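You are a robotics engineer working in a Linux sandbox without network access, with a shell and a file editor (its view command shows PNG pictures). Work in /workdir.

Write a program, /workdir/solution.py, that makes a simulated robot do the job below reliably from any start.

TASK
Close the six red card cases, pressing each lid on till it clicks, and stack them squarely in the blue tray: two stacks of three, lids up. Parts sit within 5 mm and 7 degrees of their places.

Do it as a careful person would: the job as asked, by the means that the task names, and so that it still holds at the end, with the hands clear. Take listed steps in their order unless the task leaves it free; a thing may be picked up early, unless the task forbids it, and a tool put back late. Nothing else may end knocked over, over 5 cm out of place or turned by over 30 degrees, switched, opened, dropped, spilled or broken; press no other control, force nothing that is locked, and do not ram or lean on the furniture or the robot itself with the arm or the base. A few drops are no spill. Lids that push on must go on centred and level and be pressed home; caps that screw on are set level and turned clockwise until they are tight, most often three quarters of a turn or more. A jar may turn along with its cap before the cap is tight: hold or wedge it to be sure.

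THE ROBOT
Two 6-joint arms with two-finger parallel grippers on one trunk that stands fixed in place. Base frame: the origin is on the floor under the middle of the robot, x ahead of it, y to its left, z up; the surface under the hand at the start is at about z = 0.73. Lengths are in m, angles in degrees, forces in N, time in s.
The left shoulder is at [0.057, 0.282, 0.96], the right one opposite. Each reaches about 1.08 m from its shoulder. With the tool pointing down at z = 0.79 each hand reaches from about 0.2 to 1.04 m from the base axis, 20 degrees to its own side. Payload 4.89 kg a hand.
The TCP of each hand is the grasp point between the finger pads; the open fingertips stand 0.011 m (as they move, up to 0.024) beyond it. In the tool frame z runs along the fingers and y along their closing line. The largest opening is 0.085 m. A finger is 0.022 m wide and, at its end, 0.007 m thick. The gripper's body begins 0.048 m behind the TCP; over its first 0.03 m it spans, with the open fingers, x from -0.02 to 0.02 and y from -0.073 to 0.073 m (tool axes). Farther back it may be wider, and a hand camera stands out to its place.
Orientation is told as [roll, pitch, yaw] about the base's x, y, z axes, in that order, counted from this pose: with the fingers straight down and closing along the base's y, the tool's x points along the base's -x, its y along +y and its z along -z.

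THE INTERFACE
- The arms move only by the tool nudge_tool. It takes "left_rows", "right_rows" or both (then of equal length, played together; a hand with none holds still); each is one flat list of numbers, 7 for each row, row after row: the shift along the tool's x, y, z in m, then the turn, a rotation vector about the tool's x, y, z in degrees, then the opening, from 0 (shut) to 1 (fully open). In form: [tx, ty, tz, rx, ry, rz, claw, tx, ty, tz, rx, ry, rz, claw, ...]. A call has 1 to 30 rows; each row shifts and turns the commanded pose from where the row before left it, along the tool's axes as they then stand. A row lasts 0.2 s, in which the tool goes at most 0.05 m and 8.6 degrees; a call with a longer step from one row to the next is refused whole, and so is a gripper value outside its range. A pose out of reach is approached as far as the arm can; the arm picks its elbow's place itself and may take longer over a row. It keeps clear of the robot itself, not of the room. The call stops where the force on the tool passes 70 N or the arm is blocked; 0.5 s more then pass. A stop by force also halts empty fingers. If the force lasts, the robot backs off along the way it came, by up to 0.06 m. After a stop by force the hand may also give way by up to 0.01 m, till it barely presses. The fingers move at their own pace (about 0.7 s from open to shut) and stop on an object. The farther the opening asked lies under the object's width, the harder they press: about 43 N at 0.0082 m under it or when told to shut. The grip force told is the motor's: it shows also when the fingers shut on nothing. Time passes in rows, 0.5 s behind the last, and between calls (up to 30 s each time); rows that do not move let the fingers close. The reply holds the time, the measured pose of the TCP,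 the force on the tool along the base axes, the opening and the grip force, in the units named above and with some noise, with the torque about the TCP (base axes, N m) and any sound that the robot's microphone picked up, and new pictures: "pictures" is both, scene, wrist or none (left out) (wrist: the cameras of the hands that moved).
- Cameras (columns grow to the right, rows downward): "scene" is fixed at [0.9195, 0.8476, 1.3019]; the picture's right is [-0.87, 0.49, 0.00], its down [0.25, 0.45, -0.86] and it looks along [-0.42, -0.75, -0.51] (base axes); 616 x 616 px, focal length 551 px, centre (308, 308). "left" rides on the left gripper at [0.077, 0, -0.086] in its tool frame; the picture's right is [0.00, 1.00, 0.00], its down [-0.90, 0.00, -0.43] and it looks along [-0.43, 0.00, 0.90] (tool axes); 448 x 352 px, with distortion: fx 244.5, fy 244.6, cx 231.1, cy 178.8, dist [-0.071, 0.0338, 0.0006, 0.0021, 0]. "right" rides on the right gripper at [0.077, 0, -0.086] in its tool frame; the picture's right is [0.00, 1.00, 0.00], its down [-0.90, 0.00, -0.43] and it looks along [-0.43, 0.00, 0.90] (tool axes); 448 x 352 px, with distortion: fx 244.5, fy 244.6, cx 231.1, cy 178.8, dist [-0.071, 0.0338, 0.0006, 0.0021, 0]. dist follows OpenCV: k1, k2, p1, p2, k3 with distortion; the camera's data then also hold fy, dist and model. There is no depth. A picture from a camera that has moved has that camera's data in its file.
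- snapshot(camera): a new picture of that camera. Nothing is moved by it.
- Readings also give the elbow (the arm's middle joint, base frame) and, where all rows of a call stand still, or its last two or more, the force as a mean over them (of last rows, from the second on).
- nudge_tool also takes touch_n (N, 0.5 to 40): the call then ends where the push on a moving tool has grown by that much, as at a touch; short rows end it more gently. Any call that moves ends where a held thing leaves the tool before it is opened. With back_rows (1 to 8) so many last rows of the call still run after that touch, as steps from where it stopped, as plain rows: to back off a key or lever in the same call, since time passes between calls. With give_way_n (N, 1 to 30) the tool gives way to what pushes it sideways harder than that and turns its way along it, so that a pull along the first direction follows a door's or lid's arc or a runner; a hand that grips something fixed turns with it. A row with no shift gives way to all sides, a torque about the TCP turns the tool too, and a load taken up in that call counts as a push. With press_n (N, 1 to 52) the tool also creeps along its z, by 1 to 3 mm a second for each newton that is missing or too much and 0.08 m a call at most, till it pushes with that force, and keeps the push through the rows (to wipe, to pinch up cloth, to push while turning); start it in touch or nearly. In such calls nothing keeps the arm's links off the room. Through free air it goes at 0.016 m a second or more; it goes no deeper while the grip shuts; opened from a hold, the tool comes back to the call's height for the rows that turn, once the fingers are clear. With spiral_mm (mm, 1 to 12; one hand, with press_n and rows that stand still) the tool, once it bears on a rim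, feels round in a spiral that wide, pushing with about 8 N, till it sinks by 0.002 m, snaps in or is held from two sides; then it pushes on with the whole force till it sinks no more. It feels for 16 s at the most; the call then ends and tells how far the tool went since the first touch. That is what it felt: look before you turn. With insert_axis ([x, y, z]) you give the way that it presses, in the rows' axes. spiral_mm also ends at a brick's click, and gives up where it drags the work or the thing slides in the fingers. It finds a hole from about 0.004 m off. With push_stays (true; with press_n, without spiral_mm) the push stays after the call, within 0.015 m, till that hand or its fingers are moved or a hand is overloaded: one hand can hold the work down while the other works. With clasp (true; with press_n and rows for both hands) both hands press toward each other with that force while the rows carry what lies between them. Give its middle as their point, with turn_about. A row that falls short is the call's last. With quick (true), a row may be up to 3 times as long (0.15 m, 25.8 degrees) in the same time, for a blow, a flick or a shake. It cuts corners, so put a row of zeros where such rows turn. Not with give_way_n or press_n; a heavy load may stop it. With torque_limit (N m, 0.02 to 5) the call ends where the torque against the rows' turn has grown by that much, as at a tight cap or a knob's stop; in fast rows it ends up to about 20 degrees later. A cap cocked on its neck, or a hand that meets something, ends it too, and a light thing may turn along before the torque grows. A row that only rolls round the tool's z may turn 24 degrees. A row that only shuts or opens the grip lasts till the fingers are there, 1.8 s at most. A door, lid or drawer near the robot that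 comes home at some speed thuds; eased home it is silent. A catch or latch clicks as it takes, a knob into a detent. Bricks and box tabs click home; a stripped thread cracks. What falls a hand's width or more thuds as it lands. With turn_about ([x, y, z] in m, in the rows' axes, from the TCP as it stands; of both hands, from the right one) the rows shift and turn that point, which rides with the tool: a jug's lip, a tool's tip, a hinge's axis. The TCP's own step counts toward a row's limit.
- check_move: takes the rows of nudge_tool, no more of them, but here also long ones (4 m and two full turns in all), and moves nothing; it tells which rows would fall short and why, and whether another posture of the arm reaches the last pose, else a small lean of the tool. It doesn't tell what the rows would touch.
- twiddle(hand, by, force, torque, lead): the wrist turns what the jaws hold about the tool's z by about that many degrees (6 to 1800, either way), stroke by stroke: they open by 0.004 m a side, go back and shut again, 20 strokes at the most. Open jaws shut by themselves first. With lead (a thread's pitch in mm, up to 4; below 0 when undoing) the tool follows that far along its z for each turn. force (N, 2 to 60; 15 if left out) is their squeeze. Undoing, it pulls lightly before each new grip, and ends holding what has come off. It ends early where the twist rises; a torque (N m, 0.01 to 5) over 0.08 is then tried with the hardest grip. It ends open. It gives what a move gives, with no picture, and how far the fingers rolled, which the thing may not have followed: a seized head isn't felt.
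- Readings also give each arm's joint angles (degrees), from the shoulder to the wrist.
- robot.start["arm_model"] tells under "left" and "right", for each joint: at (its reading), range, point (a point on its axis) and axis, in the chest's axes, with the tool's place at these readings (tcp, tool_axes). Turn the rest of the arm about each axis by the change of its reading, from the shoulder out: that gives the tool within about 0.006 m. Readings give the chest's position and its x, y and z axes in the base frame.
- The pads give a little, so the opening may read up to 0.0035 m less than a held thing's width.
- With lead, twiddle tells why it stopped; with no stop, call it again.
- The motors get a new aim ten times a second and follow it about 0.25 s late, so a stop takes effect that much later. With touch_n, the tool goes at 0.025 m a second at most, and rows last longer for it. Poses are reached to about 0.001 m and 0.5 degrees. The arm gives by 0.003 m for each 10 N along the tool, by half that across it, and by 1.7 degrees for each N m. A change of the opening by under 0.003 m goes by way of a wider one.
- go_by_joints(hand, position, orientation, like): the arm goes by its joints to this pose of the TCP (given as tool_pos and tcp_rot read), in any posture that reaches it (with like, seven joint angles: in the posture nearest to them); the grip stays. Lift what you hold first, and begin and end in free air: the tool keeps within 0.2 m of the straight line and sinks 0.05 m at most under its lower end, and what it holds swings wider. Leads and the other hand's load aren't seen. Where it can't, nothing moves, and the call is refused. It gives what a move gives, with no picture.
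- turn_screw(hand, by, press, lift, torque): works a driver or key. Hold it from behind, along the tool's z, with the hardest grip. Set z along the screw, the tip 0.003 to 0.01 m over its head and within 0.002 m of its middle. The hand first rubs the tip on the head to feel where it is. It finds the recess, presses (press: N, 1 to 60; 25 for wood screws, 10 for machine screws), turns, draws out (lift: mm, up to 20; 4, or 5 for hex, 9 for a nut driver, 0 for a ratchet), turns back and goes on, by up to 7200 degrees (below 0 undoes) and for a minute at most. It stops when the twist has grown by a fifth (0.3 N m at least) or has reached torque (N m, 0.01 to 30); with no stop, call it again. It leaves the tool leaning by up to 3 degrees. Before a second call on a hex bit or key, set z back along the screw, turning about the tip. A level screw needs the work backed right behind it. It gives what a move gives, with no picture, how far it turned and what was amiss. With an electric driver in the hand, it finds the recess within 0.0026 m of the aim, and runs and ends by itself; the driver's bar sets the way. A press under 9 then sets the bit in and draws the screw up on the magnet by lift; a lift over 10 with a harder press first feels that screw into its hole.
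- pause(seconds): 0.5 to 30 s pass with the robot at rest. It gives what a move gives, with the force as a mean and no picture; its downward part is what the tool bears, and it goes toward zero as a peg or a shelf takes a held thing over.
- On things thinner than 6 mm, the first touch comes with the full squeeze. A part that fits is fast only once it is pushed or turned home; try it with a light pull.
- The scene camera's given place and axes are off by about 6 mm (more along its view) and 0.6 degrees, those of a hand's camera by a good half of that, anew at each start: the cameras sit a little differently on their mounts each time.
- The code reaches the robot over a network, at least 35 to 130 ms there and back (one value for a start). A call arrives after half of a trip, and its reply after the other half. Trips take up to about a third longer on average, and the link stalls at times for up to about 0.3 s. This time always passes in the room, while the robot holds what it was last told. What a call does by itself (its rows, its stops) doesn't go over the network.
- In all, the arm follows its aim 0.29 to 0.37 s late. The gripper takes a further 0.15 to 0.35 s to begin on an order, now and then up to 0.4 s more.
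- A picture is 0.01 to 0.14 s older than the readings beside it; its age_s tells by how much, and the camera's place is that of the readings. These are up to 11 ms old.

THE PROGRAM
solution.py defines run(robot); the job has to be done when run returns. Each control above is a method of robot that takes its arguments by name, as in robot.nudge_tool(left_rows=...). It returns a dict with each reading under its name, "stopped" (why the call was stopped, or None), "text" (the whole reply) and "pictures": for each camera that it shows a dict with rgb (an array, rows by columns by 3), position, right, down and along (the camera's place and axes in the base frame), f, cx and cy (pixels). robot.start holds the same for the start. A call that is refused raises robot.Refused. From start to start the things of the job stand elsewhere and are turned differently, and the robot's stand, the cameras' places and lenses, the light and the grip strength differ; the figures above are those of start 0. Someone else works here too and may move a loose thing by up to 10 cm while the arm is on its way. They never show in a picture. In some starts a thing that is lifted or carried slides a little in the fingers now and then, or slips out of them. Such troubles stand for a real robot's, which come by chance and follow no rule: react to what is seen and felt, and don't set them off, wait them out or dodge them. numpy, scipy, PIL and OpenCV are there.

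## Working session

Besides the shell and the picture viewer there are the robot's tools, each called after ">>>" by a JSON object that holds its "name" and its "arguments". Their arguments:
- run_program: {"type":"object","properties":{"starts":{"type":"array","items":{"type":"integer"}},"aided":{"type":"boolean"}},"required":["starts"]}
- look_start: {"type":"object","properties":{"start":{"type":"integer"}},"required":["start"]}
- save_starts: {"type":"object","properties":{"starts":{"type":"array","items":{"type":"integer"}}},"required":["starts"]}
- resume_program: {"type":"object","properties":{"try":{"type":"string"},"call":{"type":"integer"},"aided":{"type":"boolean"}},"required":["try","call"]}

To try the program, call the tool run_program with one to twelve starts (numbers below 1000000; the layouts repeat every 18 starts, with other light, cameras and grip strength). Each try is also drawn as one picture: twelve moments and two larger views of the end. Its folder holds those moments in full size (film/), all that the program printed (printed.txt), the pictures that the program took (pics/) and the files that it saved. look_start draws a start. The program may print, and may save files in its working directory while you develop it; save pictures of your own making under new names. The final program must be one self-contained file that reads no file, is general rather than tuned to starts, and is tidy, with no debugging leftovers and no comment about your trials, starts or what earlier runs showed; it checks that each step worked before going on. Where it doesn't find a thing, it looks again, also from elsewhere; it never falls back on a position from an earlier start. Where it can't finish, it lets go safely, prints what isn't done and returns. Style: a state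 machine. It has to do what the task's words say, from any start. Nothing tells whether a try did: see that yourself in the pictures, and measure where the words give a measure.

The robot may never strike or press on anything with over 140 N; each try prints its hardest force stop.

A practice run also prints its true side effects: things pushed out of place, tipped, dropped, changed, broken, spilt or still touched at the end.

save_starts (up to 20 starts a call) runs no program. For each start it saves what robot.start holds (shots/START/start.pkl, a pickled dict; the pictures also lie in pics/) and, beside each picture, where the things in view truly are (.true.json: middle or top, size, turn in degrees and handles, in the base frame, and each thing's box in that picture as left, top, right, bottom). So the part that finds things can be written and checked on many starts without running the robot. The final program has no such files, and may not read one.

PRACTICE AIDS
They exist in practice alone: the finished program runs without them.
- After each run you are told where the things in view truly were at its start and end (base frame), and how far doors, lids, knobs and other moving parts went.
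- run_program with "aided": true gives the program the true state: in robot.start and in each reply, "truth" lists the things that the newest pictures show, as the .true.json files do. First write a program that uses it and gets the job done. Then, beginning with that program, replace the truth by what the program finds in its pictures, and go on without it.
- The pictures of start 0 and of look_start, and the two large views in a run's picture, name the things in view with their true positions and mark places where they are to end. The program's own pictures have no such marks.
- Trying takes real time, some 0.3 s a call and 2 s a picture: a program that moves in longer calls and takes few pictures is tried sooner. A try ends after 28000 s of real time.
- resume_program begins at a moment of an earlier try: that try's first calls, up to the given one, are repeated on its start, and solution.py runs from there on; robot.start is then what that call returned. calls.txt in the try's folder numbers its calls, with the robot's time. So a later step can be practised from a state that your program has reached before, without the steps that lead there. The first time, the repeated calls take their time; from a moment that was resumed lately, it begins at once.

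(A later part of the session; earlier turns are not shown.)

View /workdir/runs/028_start224/film.png

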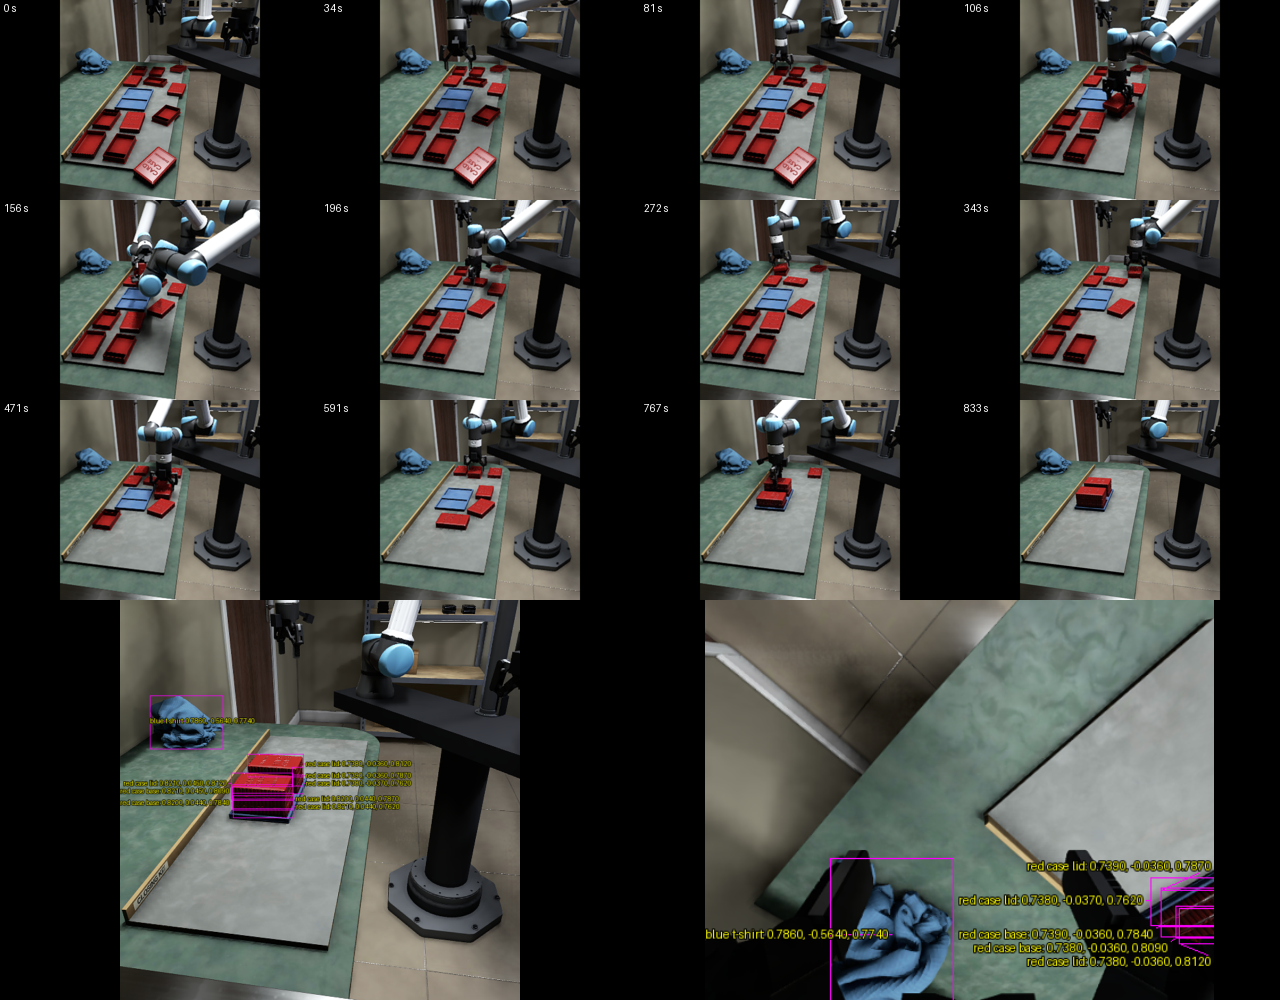

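View /workdir/runs/029_start225/film.png

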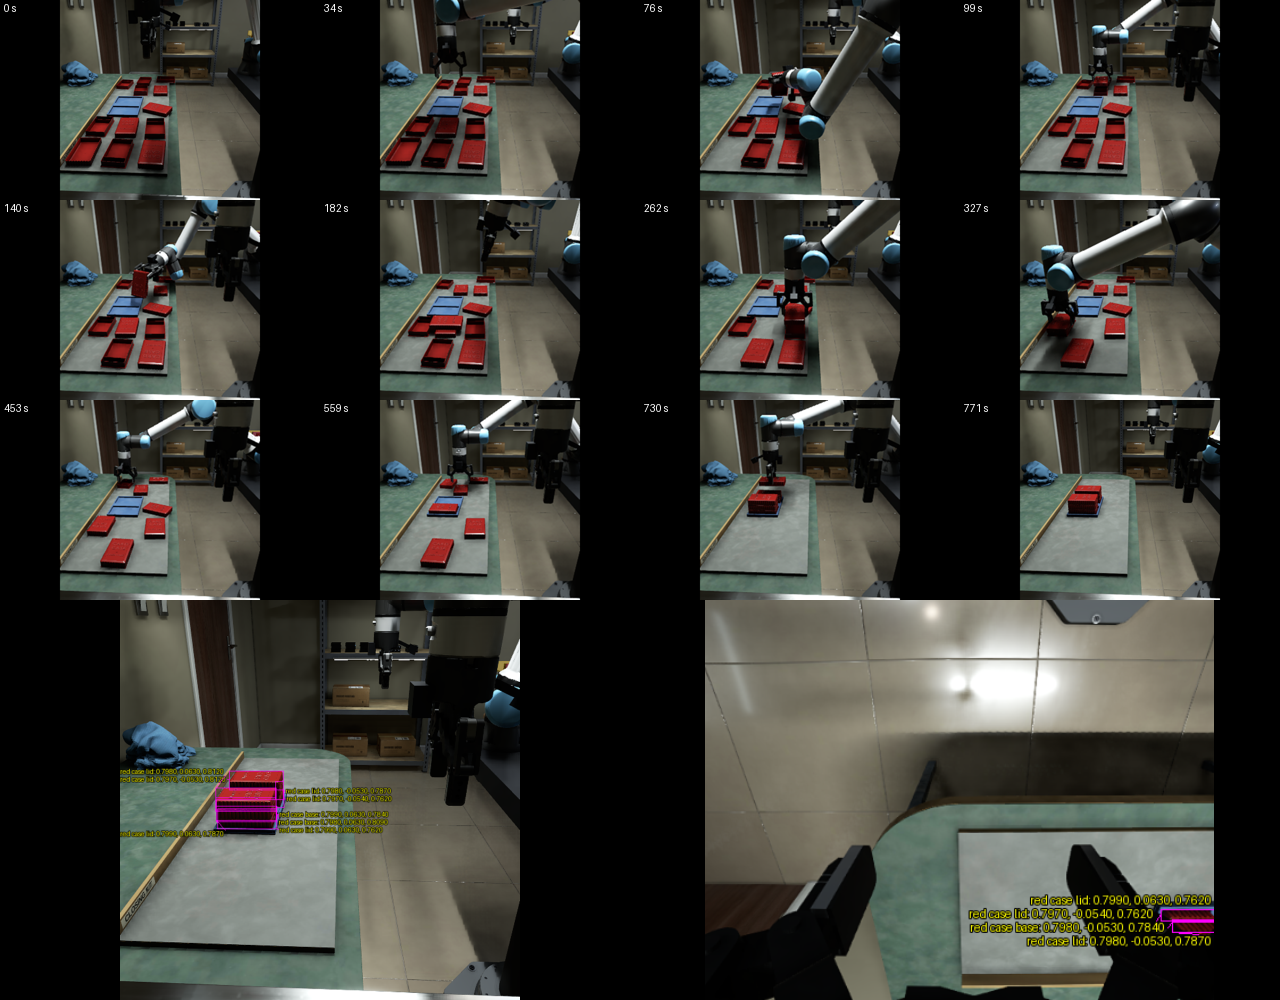

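>>> {"name": "run_program", "arguments": {"starts": [20003,31010,42018,53025,64031,75047,86052,97068,208079,319084,430093,541106]}}

```text
start 20003: the program ran to its end; ended at 808 s after 492 calls; force stops 0; side effects: none; picture: runs/030_start20003/film.png
truly, at the start (base frame, m): red case base middle [0.681, 0.197, 0.753], turned 90.0 degrees; red case base middle [0.813, 0.396, 0.753], turned 85.0 degrees; red case base middle [0.832, 0.206, 0.753], turned 161.0 degrees; red case base middle [0.664, -0.333, 0.753], turned -175.0 degrees; red case base middle [0.804, -0.198, 0.753], turned 94.0 degrees; red case base middle [0.916, -0.355, 0.753], turned -88.0 degrees; red case lid middle [0.686, 0.449, 0.752], turned -113.0 degrees; red case lid middle [0.674, 0.018, 0.753], turned 135.0 degrees; red case lid middle [0.917, 0.365, 0.753], turned -88.0 degrees; red case lid middle [0.666, -0.134, 0.753], turned -8.0 degrees; red case lid middle [0.803, -0.357, 0.753], turned -93.0 degrees; red case lid middle [0.918, -0.195, 0.753], turned 88.0 degrees; closing kit board middle [0.808, 0.005, 0.748], turned -90.0 degrees; stacking tray middle [0.848, 0.005, 0.749], turned -90.0 degrees
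truly, at the end (base frame, m): red case base middle [0.849, 0.062, 0.759], turned 0.0 degrees; red case base middle [0.847, 0.061, 0.784], turned 0.0 degrees; red case base middle [0.849, 0.061, 0.809], turned 0.0 degrees; red case base middle [0.846, -0.054, 0.784], turned 179.0 degrees; red case base middle [0.848, -0.054, 0.809], turned 0.0 degrees; red case lid middle [0.849, 0.062, 0.762], turned 180.0 degrees; red case lid middle [0.848, -0.054, 0.762], turned 180.0 degrees; red case lid middle [0.846, -0.054, 0.787], turned 179.0 degrees; red case lid middle [0.849, 0.061, 0.812], turned 180.0 degrees; red case lid middle [0.847, 0.061, 0.787], turned 180.0 degrees; red case lid middle [0.848, -0.054, 0.812], turned 180.0 degrees; reject base with a missing corner middle [0.52, 0.71, 0.861], turned 98.0 degrees; ribbed case lid middle [0.37, 0.74, 0.864], turned -7.0 degrees
Done: six closed cases stand in the tray, in two stacks of three.

start 31010: the program ran to its end; ended at 651 s after 395 calls; force stops 0; side effects: none; picture: runs/030_start31010/film.png
truly, at the start (base frame, m): red case base middle [0.626, 0.236, 0.753], turned 165.0 degrees; red case base middle [0.753, 0.417, 0.753], turned 87.0 degrees; red case base middle [0.866, 0.255, 0.753], turned -92.0 degrees; red case base middle [0.64, -0.307, 0.753], turned -93.0 degrees; red case base middle [0.754, -0.148, 0.753], turned 94.0 degrees; red case base middle [0.866, -0.305, 0.753], turned -88.0 degrees; red case lid middle [0.638, 0.417, 0.753], turned -92.0 degrees; red case lid middle [0.753, 0.258, 0.753], turned 92.0 degrees; red case lid middle [0.867, 0.415, 0.753], turned -88.0 degrees; red case lid middle [0.605, 0.095, 0.753], turned 98.0 degrees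; red case lid middle [0.753, -0.307, 0.753], turned -93.0 degrees; red case lid middle [0.868, -0.145, 0.753], turned 88.0 degrees; reject base with a missing corner middle [0.47, 0.76, 0.861], turned 98.0 degrees
truly, at the end (base frame, m): red case base middle [0.799, 0.113, 0.759], turned 0.0 degrees; red case base middle [0.798, 0.112, 0.809], turned 0.0 degrees; red case base middle [0.798, 0.112, 0.784], turned 179.0 degrees; red case base middle [0.797, -0.004, 0.784], turned 0.0 degrees; red case base middle [0.797, -0.003, 0.809], turned 0.0 degrees; red case lid middle [0.798, 0.112, 0.812], turned 180.0 degrees; red case lid middle [0.799, 0.113, 0.762], turned 0.0 degrees; red case lid middle [0.796, -0.004, 0.762], turned 180.0 degrees; red case lid middle [0.797, -0.004, 0.787], turned -180.0 degrees; red case lid middle [0.798, 0.112, 0.787], turned 180.0 degrees; red case lid middle [0.797, -0.003, 0.812], turned 180.0 degrees; reject base with a missing corner middle [0.47, 0.76, 0.861], turned 98.0 degrees; ribbed case lid middle [0.32, 0.79, 0.864], turned -7.0 degrees; card case middle [0.32, 0.79, 0.861], turned -7.0 degrees
Done: six closed cases stand in the tray, in two stacks of three.

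start 42018: the program ran to its end; ended at 822 s after 483 calls; force stops 0; side effects: none; picture: runs/030_start42018/film.png
truly, at the start (base frame, m): red case base middle [0.722, 0.219, 0.753], turned -108.0 degrees; red case base middle [0.853, 0.417, 0.753], turned 87.0 degrees; red case base middle [0.966, 0.255, 0.753], turned -92.0 degrees; red case base middle [0.729, -0.367, 0.753], turned 67.0 degrees; red case base middle [0.742, -0.159, 0.753], turned 179.0 degrees; red case base middle [0.966, -0.305, 0.753], turned -88.0 degrees; red case lid middle [0.738, 0.417, 0.753], turned -92.0 degrees; red case lid middle [0.853, 0.258, 0.753], turned 92.0 degrees; red case lid middle [0.967, 0.415, 0.753], turned -88.0 degrees; red case lid middle [0.767, 0.05, 0.753], turned -98.0 degrees; red case lid middle [0.853, -0.307, 0.753], turned -93.0 degrees; red case lid middle [0.968, -0.145, 0.753], turned 88.0 degrees
truly, at the end (base frame, m): red case base middle [0.899, 0.114, 0.759], turned 180.0 degrees; red case base middle [0.898, 0.114, 0.784], turned 0.0 degrees; red case base middle [0.897, 0.114, 0.809], turned -180.0 degrees; red case base middle [0.898, -0.003, 0.759], turned 180.0 degrees; red case base middle [0.899, -0.003, 0.784], turned -180.0 degrees; red case base middle [0.899, -0.003, 0.809], turned 0.0 degrees; red case lid middle [0.898, 0.114, 0.787], turned -180.0 degrees; red case lid middle [0.899, -0.003, 0.787], turned 0.0 degrees; red case lid middle [0.898, -0.003, 0.762], turned 180.0 degrees; red case lid middle [0.899, -0.003, 0.812], turned 0.0 degrees; red case lid middle [0.899, 0.114, 0.762], turned 0.0 degrees; red case lid middle [0.897, 0.114, 0.812], turned 0.0 degrees
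PICK: the case slipped out of the left hand
Done: six closed cases stand in the tray, in two stacks of three.

start 53025: the program ran to its end; ended at 840 s after 487 calls; force stops 0; side effects: none; picture: runs/030_start53025/film.png
truly, at the start (base frame, m): red case base middle [0.673, 0.232, 0.753], turned -115.0 degrees; red case base middle [0.794, 0.531, 0.753], turned -101.0 degrees; red case base middle [0.916, 0.305, 0.753], turned -92.0 degrees; red case base middle [0.677, -0.35, 0.751], turned -119.0 degrees; red case base middle [0.804, -0.098, 0.753], turned 94.0 degrees; red case base middle [0.916, -0.255, 0.753], turned -88.0 degrees; red case lid middle [0.659, 0.563, 0.749], turned 103.0 degrees; red case lid middle [0.803, 0.308, 0.753], turned 92.0 degrees; red case lid middle [0.917, 0.465, 0.753], turned -88.0 degrees; red case lid middle [0.675, -0.056, 0.753], turned -163.0 degrees; red case lid middle [0.803, -0.257, 0.753], turned -93.0 degrees; red case lid middle [0.918, -0.095, 0.753], turned 88.0 degrees
truly, at the end (base frame, m): red case base middle [0.848, 0.164, 0.759], turned -180.0 degrees; red case base middle [0.848, 0.048, 0.784], turned 180.0 degrees; red case base middle [0.847, 0.047, 0.809], turned 180.0 degrees; red case base middle [0.848, 0.162, 0.784], turned 180.0 degrees; red case base middle [0.85, 0.162, 0.809], turned -1.0 degrees; red case lid middle [0.848, 0.048, 0.787], turned 0.0 degrees; red case lid middle [0.847, 0.047, 0.812], turned 0.0 degrees; red case lid middle [0.848, 0.162, 0.787], turned -180.0 degrees; red case lid middle [0.85, 0.162, 0.812], turned -1.0 degrees; red case lid middle [0.848, 0.164, 0.762], turned -180.0 degrees; red case lid middle [0.847, 0.048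, 0.762], turned 180.0 degrees; reject base with a missing corner middle [0.52, 0.81, 0.861], turned 98.0 degrees
MOVE: the base slipped out of the left hand
Done: six closed cases stand in the tray, in two stacks of three.

start 64031: the program ran to its end; ended at 699 s after 404 calls; force stops 0; side effects: none; picture: runs/030_start64031/film.png
truly, at the start (base frame, m): red case base middle [0.681, 0.197, 0.753], turned 90.0 degrees; red case base middle [0.813, 0.396, 0.753], turned 85.0 degrees; red case base middle [0.832, 0.206, 0.753], turned 161.0 degrees; red case base middle [0.664, -0.333, 0.753], turned -175.0 degrees; red case base middle [0.804, -0.198, 0.753], turned 94.0 degrees; red case base middle [0.916, -0.355, 0.753], turned -88.0 degrees; red case lid middle [0.686, 0.449, 0.752], turned -113.0 degrees; red case lid middle [0.674, 0.018, 0.753], turned 135.0 degrees; red case lid middle [0.917, 0.365, 0.753], turned -88.0 degrees; red case lid middle [0.666, -0.134, 0.753], turned -8.0 degrees; red case lid middle [0.803, -0.357, 0.753], turned -93.0 degrees; red case lid middle [0.918, -0.195, 0.753], turned 88.0 degrees; closing kit board middle [0.808, 0.005, 0.748], turned -90.0 degrees; stacking tray middle [0.848, 0.005, 0.749], turned -90.0 degrees; reject base with a missing corner middle [0.52, 0.71, 0.861], turned 98.0 degrees
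truly, at the end (base frame, m): red case base middle [0.848, 0.064, 0.759], turned 0.0 degrees; red case base middle [0.848, 0.065, 0.784], turned 0.0 degrees; red case base middle [0.848, 0.064, 0.809], turned 1.0 degrees; red case base middle [0.849, -0.053, 0.784], turned 180.0 degrees; red case base middle [0.849, -0.053, 0.809], turned 0.0 degrees; red case lid middle [0.848, 0.064, 0.762], turned 180.0 degrees; red case lid middle [0.848, 0.064, 0.812], turned 0.0 degrees; red case lid middle [0.849, -0.053, 0.787], turned 180.0 degrees; red case lid middle [0.85, -0.051, 0.762], turned 0.0 degrees; red case lid middle [0.848, 0.065, 0.787], turned 0.0 degrees; red case lid middle [0.849, -0.053, 0.812], turned -180.0 degrees; reject base with a missing corner middle [0.52, 0.71, 0.861], turned 98.0 degrees; ribbed case lid middle [0.37, 0.74, 0.864], turned -7.0 degrees
Done: six closed cases stand in the tray, in two stacks of three.

start 75047: the program ran to its end; ended at 686 s after 419 calls; force stops 0; side effects: none; picture: runs/030_start75047/film.png
truly, at the start (base frame, m): red case base middle [0.681, 0.197, 0.753], turned 90.0 degrees; red case base middle [0.813, 0.396, 0.753], turned 85.0 degrees; red case base middle [0.832, 0.206, 0.753], turned 161.0 degrees; red case base middle [0.664, -0.333, 0.753], turned -175.0 degrees; red case base middle [0.804, -0.198, 0.753], turned 94.0 degrees; red case base middle [0.916, -0.355, 0.753], turned -88.0 degrees; red case lid middle [0.686, 0.449, 0.752], turned -113.0 degrees; red case lid middle [0.674, 0.018, 0.753], turned 135.0 degrees; red case lid middle [0.917, 0.365, 0.753], turned -88.0 degrees; red case lid middle [0.666, -0.134, 0.753], turned -8.0 degrees;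 red case lid middle [0.803, -0.357, 0.753], turned -93.0 degrees; red case lid middle [0.918, -0.195, 0.753], turned 88.0 degrees
truly, at the end (base frame, m): red case base middle [0.849, 0.064, 0.759], turned 0.0 degrees; red case base middle [0.849, -0.052, 0.759], turned -179.0 degrees; red case base middle [0.847, 0.065, 0.784], turned 0.0 degrees; red case base middle [0.85, -0.052, 0.809], turned 1.0 degrees; red case base middle [0.849, -0.052, 0.784], turned -180.0 degrees; red case base middle [0.848, 0.065, 0.809], turned 0.0 degrees; red case lid middle [0.849, 0.064, 0.762], turned 180.0 degrees; red case lid middle [0.85, -0.052, 0.812], turned -180.0 degrees; red case lid middle [0.849, -0.052, 0.762], turned -180.0 degrees; red case lid middle [0.849, -0.052, 0.787], turned 0.0 degrees; red case lid middle [0.847, 0.065, 0.787], turned 0.0 degrees; red case lid middle [0.848, 0.065, 0.812], turned -180.0 degrees; reject base with a missing corner middle [0.52, 0.71, 0.861], turned 98.0 degrees; ribbed case lid middle [0.37, 0.74, 0.864], turned -7.0 degrees; card case middle [0.37, 0.74, 0.861], turned -7.0 degrees
SLIDE: the upturned lid is not where it was
Done: six closed cases stand in the tray, in two stacks of three.

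start 86052: the program ran to its end; ended at 624 s after 375 calls; force stops 0; side effects: none; picture: runs/030_start86052/film.png
truly, at the start (base frame, m): red case base middle [0.641, 0.21, 0.753], turned -87.0 degrees; red case base middle [0.753, 0.367, 0.753], turned 87.0 degrees; red case base middle [0.857, 0.21, 0.753], turned 98.0 degrees; red case base middle [0.62, -0.374, 0.753], turned 16.0 degrees; red case base middle [0.754, -0.198, 0.753], turned 94.0 degrees; red case base middle [0.866, -0.38, 0.753], turned -89.0 degrees; red case lid middle [0.638, 0.367, 0.753], turned -92.0 degrees; red case lid middle [0.634, 0.052, 0.753], turned -77.0 degrees; red case lid middle [0.867, 0.365, 0.753], turned -88.0 degrees; red case lid middle [0.624, -0.103, 0.753], turned 80.0 degrees; red case lid middle [0.753, -0.357, 0.753], turned -93.0 degrees; red case lid middle [0.868, -0.195, 0.753], turned 88.0 degrees; closing kit board middle [0.758, 0.005, 0.748], turned -90.0 degrees; stacking tray middle [0.798, 0.005, 0.749], turned -90.0 degrees
truly, at the end (base frame, m): red case base middle [0.799, 0.063, 0.759], turned -180.0 degrees; red case base middle [0.799, 0.064, 0.809], turned 0.0 degrees; red case base middle [0.797, 0.064, 0.784], turned 0.0 degrees; red case base middle [0.799, -0.053, 0.784], turned 180.0 degrees; red case base middle [0.8, -0.053, 0.759], turned -180.0 degrees; red case base middle [0.799, -0.052, 0.809], turned 0.0 degrees; red case lid middle [0.799, 0.064, 0.812], turned 180.0 degrees; red case lid middle [0.799, 0.063, 0.762], turned -180.0 degrees; red case lid middle [0.8, -0.053, 0.762], turned -180.0 degrees; red case lid middle [0.799, -0.053, 0.787], turned 180.0 degrees; red case lid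 middle [0.797, 0.064, 0.787], turned -180.0 degrees; red case lid middle [0.799, -0.052, 0.812], turned -180.0 degrees; reject base with a missing corner middle [0.47, 0.71, 0.861], turned 98.0 degrees; ribbed case lid middle [0.32, 0.74, 0.864], turned -7.0 degrees; card case middle [0.32, 0.74, 0.861], turned -7.0 degrees
SLIDE: the lid is not where it was
Done: six closed cases stand in the tray, in two stacks of three.

start 97068: the program ran to its end; ended at 604 s after 356 calls; force stops 0; side effects: none; picture: runs/030_start97068/film.png
truly, at the start (base frame, m): red case base middle [0.641, 0.21, 0.753], turned -87.0 degrees; red case base middle [0.753, 0.367, 0.753], turned 87.0 degrees; red case base middle [0.857, 0.21, 0.753], turned 99.0 degrees; red case base middle [0.62, -0.374, 0.753], turned 16.0 degrees; red case base middle [0.754, -0.198, 0.753], turned 94.0 degrees; red case base middle [0.866, -0.38, 0.753], turned -89.0 degrees; red case lid middle [0.638, 0.367, 0.753], turned -92.0 degrees; red case lid middle [0.634, 0.052, 0.753], turned -77.0 degrees; red case lid middle [0.867, 0.365, 0.753], turned -88.0 degrees; red case lid middle [0.624, -0.103, 0.753], turned 80.0 degrees; red case lid middle [0.753, -0.357, 0.753], turned -93.0 degrees; red case lid middle [0.868, -0.195, 0.753], turned 88.0 degrees; stacking tray middle [0.798, 0.005, 0.749], turned -90.0 degrees; closing kit board middle [0.758, 0.005, 0.748], turned -90.0 degrees
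truly, at the end (base frame, m): red case base middle [0.798, 0.063, 0.759], turned -180.0 degrees; red case base middle [0.799, 0.064, 0.809], turned 0.0 degrees; red case base middle [0.798, 0.062, 0.784], turned 0.0 degrees; red case base middle [0.798, -0.052, 0.784], turned -180.0 degrees; red case base middle [0.797, -0.052, 0.809], turned 0.0 degrees; red case lid middle [0.799, 0.064, 0.812], turned 180.0 degrees; red case lid middle [0.798, 0.063, 0.762], turned -180.0 degrees; red case lid middle [0.798, -0.053, 0.762], turned 180.0 degrees; red case lid middle [0.798, -0.052, 0.787], turned -180.0 degrees; red case lid middle [0.798, 0.062, 0.787], turned -180.0 degrees; red case lid middle [0.797, -0.052, 0.812], turned -180.0 degrees
Done: six closed cases stand in the tray, in two stacks of three.

start 208079: the program ran to its end; ended at 653 s after 410 calls; force stops 0; side effects: none; picture: runs/030_start208079/film.png
truly, at the start (base frame, m): red case base middle [0.629, 0.193, 0.753], turned 103.0 degrees; red case base middle [0.747, 0.487, 0.753], turned -90.0 degrees; red case base middle [0.866, 0.255, 0.753], turned -92.0 degrees; red case base middle [0.614, -0.373, 0.753], turned -92.0 degrees; red case base middle [0.754, -0.148, 0.753], turned 94.0 degrees; red case base middle [0.866, -0.305, 0.753], turned -88.0 degrees; red case lid middle [0.618, 0.378, 0.753], turned 59.0 degrees; red case lid middle [0.753, 0.258, 0.753], turned 92.0 degrees; red case lid middle [0.867, 0.415, 0.753], turned -88.0 degrees; red case lid middle [0.639, -0.148, 0.753], turned -88.0 degrees; red case lid middle [0.753, -0.307, 0.753], turned -93.0 degrees; red case lid middle [0.868, -0.145, 0.753], turned 88.0 degrees; closing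 kit board middle [0.758, 0.055, 0.748], turned -90.0 degrees; stacking tray middle [0.798, 0.055, 0.749], turned -90.0 degrees
truly, at the end (base frame, m): red case base middle [0.798, 0.112, 0.784], turned 0.0 degrees; red case base middle [0.799, 0.112, 0.809], turned 180.0 degrees; red case base middle [0.799, 0.112, 0.759], turned -180.0 degrees; red case base middle [0.799, -0.004, 0.759], turned 180.0 degrees; red case base middle [0.8, -0.005, 0.784], turned 180.0 degrees; red case base middle [0.801, -0.003, 0.809], turned -1.0 degrees; red case lid middle [0.799, 0.112, 0.812], turned 0.0 degrees; red case lid middle [0.798, 0.112, 0.787], turned 0.0 degrees; red case lid middle [0.8, -0.005, 0.787], turned 0.0 degrees; red case lid middle [0.799, -0.004, 0.762], turned 180.0 degrees; red case lid middle [0.799, 0.112, 0.762], turned 0.0 degrees; red case lid middle [0.801, -0.003, 0.812], turned 180.0 degrees; reject base with a missing corner middle [0.47, 0.76, 0.861], turned 98.0 degrees; ribbed case lid middle [0.32, 0.79, 0.864], turned -7.0 degrees; card case middle [0.32, 0.79, 0.861], turned -7.0 degrees
PICK: the base is not where it was
Done: six closed cases stand in the tray, in two stacks of three.

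start 319084: the program ran to its end; ended at 675 s after 397 calls; force stops 0; side effects: none; picture: runs/030_start319084/film.png
truly, at the start (base frame, m): red case base middle [0.741, 0.21, 0.753], turned -87.0 degrees; red case base middle [0.853, 0.367, 0.753], turned 87.0 degrees; red case base middle [0.966, 0.205, 0.753], turned -92.0 degrees; red case base middle [0.74, -0.357, 0.753], turned -93.0 degrees; red case base middle [0.87, -0.202, 0.753], turned 112.0 degrees; red case base middle [0.966, -0.355, 0.753], turned -88.0 degrees; red case lid middle [0.738, 0.367, 0.753], turned -92.0 degrees; red case lid middle [0.853, 0.208, 0.753], turned 92.0 degrees; red case lid middle [0.967, 0.365, 0.753], turned -88.0 degrees; red case lid middle [0.739, -0.198, 0.753], turned -88.0 degrees; red case lid middle [0.853, -0.357, 0.753], turned -93.0 degrees; red case lid middle [0.735, -0.048, 0.753], turned -94.0 degrees
truly, at the end (base frame, m): red case base middle [0.899, 0.063, 0.785], turned 180.0 degrees; red case base middle [0.899, 0.065, 0.81], turned 0.0 degrees; red case base middle [0.898, 0.064, 0.759], turned 180.0 degrees; red case base middle [0.899, -0.052, 0.784], turned 0.0 degrees; red case base middle [0.899, -0.052, 0.809], turned 0.0 degrees; red case lid middle [0.899, 0.064, 0.814], turned 180.0 degrees; red case lid middle [0.898, 0.063, 0.763], turned 0.0 degrees; red case lid middle [0.899, -0.052, 0.812], turned 0.0 degrees; red case lid middle [0.899, -0.052, 0.787], turned 0.0 degrees; red case lid middle [0.899, 0.063, 0.788], turned 180.0 degrees; red case lid middle [0.898, -0.052, 0.762], turned 0.0 degrees; reject base with a missing corner middle [0.57, 0.71, 0.861], turned 98.0 degrees
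Done: six closed cases stand in the tray, in two stacks of three.

start 430093: the program ran to its end; ended at 663 s after 426 calls; force stops 0; side effects: none; picture: runs/030_start430093/film.png
truly, at the start (base frame, m): red case base middle [0.532, 0.156, 0.753], turned 132.0 degrees; red case base middle [0.653, 0.467, 0.753], turned 87.0 degrees; red case base middle [0.766, 0.305, 0.753], turned -92.0 degrees; red case base middle [0.537, -0.194, 0.753], turned 109.0 degrees; red case base middle [0.654, -0.098, 0.753], turned 94.0 degrees; red case base middle [0.779, -0.344, 0.752], turned -84.0 degrees; red case lid middle [0.508, 0.456, 0.753], turned 79.0 degrees; red case lid middle [0.653, 0.308, 0.753], turned 92.0 degrees; red case lid middle [0.767, 0.465, 0.753], turned -88.0 degrees; red case lid middle [0.52, -0.012, 0.753], turned -61.0 degrees; red case lid middle [0.653, -0.257, 0.753], turned -93.0 degrees; red case lid middle [0.768, -0.095, 0.753], turned 88.0 degrees; closing kit board middle [0.658, 0.105, 0.748], turned -90.0 degrees; stacking tray middle [0.698, 0.105, 0.749], turned -90.0 degrees
truly, at the end (base frame, m): red case base middle [0.7, 0.164, 0.759], turned -180.0 degrees; red case base middle [0.701, 0.164, 0.809], turned 0.0 degrees; red case base middle [0.699, 0.048, 0.809], turned 180.0 degrees; red case base middle [0.701, 0.165, 0.784], turned -180.0 degrees; red case base middle [0.699, 0.048, 0.759], turned 180.0 degrees; red case base middle [0.701, 0.048, 0.784], turned 0.0 degrees; red case lid middle [0.701, 0.048, 0.787], turned -180.0 degrees; red case lid middle [0.701, 0.164, 0.812], turned 0.0 degrees; red case lid middle [0.699, 0.048, 0.762], turned 180.0 degrees; red case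 lid middle [0.7, 0.164, 0.762], turned 0.0 degrees; red case lid middle [0.699, 0.048, 0.812], turned 0.0 degrees; red case lid middle [0.701, 0.165, 0.787], turned -180.0 degrees; reject base with a missing corner middle [0.37, 0.81, 0.861], turned 98.0 degrees
PICK: the upturned lid is not where it was
Done: six closed cases stand in the tray, in two stacks of three.

start 541106: the program ran to its end; ended at 906 s after 487 calls; force stops 0; side effects: none; picture: runs/030_start541106/film.png
truly, at the start (base frame, m): red case base middle [0.749, 0.22, 0.753], turned 23.0 degrees; red case base middle [1.004, 0.293, 0.753], turned 42.0 degrees; red case base middle [0.969, 0.098, 0.753], turned -137.0 degrees; red case base middle [0.342, -0.189, 0.752], turned -150.0 degrees; red case base middle [0.59, -0.097, 0.753], turned 124.0 degrees; red case base middle [0.573, -0.298, 0.753], turned -133.0 degrees; red case lid middle [0.951, 0.431, 0.75], turned -163.0 degrees; red case lid middle [0.892, 0.18, 0.753], turned 47.0 degrees; red case lid middle [1.083, 0.21, 0.753], turned -133.0 degrees; red case lid middle [0.552, 0.052, 0.753], turned -141.0 degrees; red case lid middle [0.492, -0.219, 0.753], turned -138.0 degrees; red case lid middle [0.688, -0.186, 0.753], turned 43.0 degrees; stacking tray middle [0.78, 0.005, 0.749], turned -135.0 degrees; closing kit board middle [0.752, 0.033, 0.748], turned -135.0 degrees
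truly, at the end (base frame, m): red case base middle [0.82, 0.046, 0.784], turned 135.0 degrees; red case base middle [0.74, -0.038, 0.784], turned 135.0 degrees; red case base middle [0.739, -0.038, 0.759], turned -45.0 degrees; red case base middle [0.822, 0.045, 0.809], turned -45.0 degrees; red case base middle [0.82, 0.046, 0.759], turned 135.0 degrees; red case base middle [0.741, -0.037, 0.809], turned -45.0 degrees; red case lid middle [0.82, 0.046, 0.787], turned -45.0 degrees; red case lid middle [0.822, 0.045, 0.812], turned 135.0 degrees; red case lid middle [0.74, -0.038, 0.787], turned -45.0 degrees; red case lid middle [0.741, -0.037, 0.812], turned -45.0 degrees; red case lid middle [0.82, 0.046, 0.762], turned 135.0 degrees; red case lid middle [0.739, -0.038, 0.762], turned 135.0 degrees; blue t-shirt middle [0.786, -0.564, 0.774]
CLOSE: the lid is no longer held as it was taken
Done: six closed cases stand in the tray, in two stacks of three.
```

```bash
cd /workdir/runs/030_start319084 && ls; ls film | head -30; ls pics | wc -l; cat printed.txt; head -5 calls.txt; grep -n -i -E "snap|heard" calls.txt | head -40
```

```text
calls.txt
film
film.png
pics
printed.txt
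solution.py
00_0s.png
01_31s.png
02_59s.png
03_104s.png
04_133s.png
05_169s.png
06_211s.png
07_267s.png
08_332s.png
09_460s.png
10_568s.png
11_675s.png
182
Done: six closed cases stand in the tray, in two stacks of three.
1 2.1 s nudge_tool
2 2.1 s snapshot
3 2.2 s snapshot
4 5.8 s nudge_tool
5 5.8 s snapshot
2:2 2.1 s snapshot
3:3 2.2 s snapshot
5:5 5.8 s snapshot
6:6 5.9 s snapshot
8:8 7.8 s snapshot
9:9 7.9 s snapshot
11:11 9.8 s snapshot
12:12 9.9 s snapshot
14:14 13.2 s snapshot
15:15 13.3 s snapshot
17:17 15.5 s snapshot
18:18 15.6 s snapshot
20:20 20.7 s snapshot
21:21 20.8 s snapshot
23:23 23.1 s snapshot
24:24 23.2 s snapshot
27:27 33.6 s snapshot
32:32 43.6 s snapshot
35:35 51.2 s snapshot
42:42 62.9 s snapshot
45:45 70.7 s snapshot
53:53 90.8 s snapshot
61:61 106.8 s snapshot
63:63 108.6 s snapshot
76:76 132.9 s snapshot
82:82 144.3 s snapshot
84:84 146.9 s snapshot
90:90 156.6 s snapshot
92:92 158.3 s snapshot
108:108 188.2 s snapshot
116:116 200.7 s snapshot
118:118 202.4 s snapshot
128:128 217.0 s snapshot
130:130 218.7 s snapshot
145:145 246.7 s snapshot
151:151 256.9 s snapshot
153:153 258.6 s snapshot
168:168 286.9 s snapshot
179:179 309.4 s snapshot
187:187 326.2 s snapshot
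```

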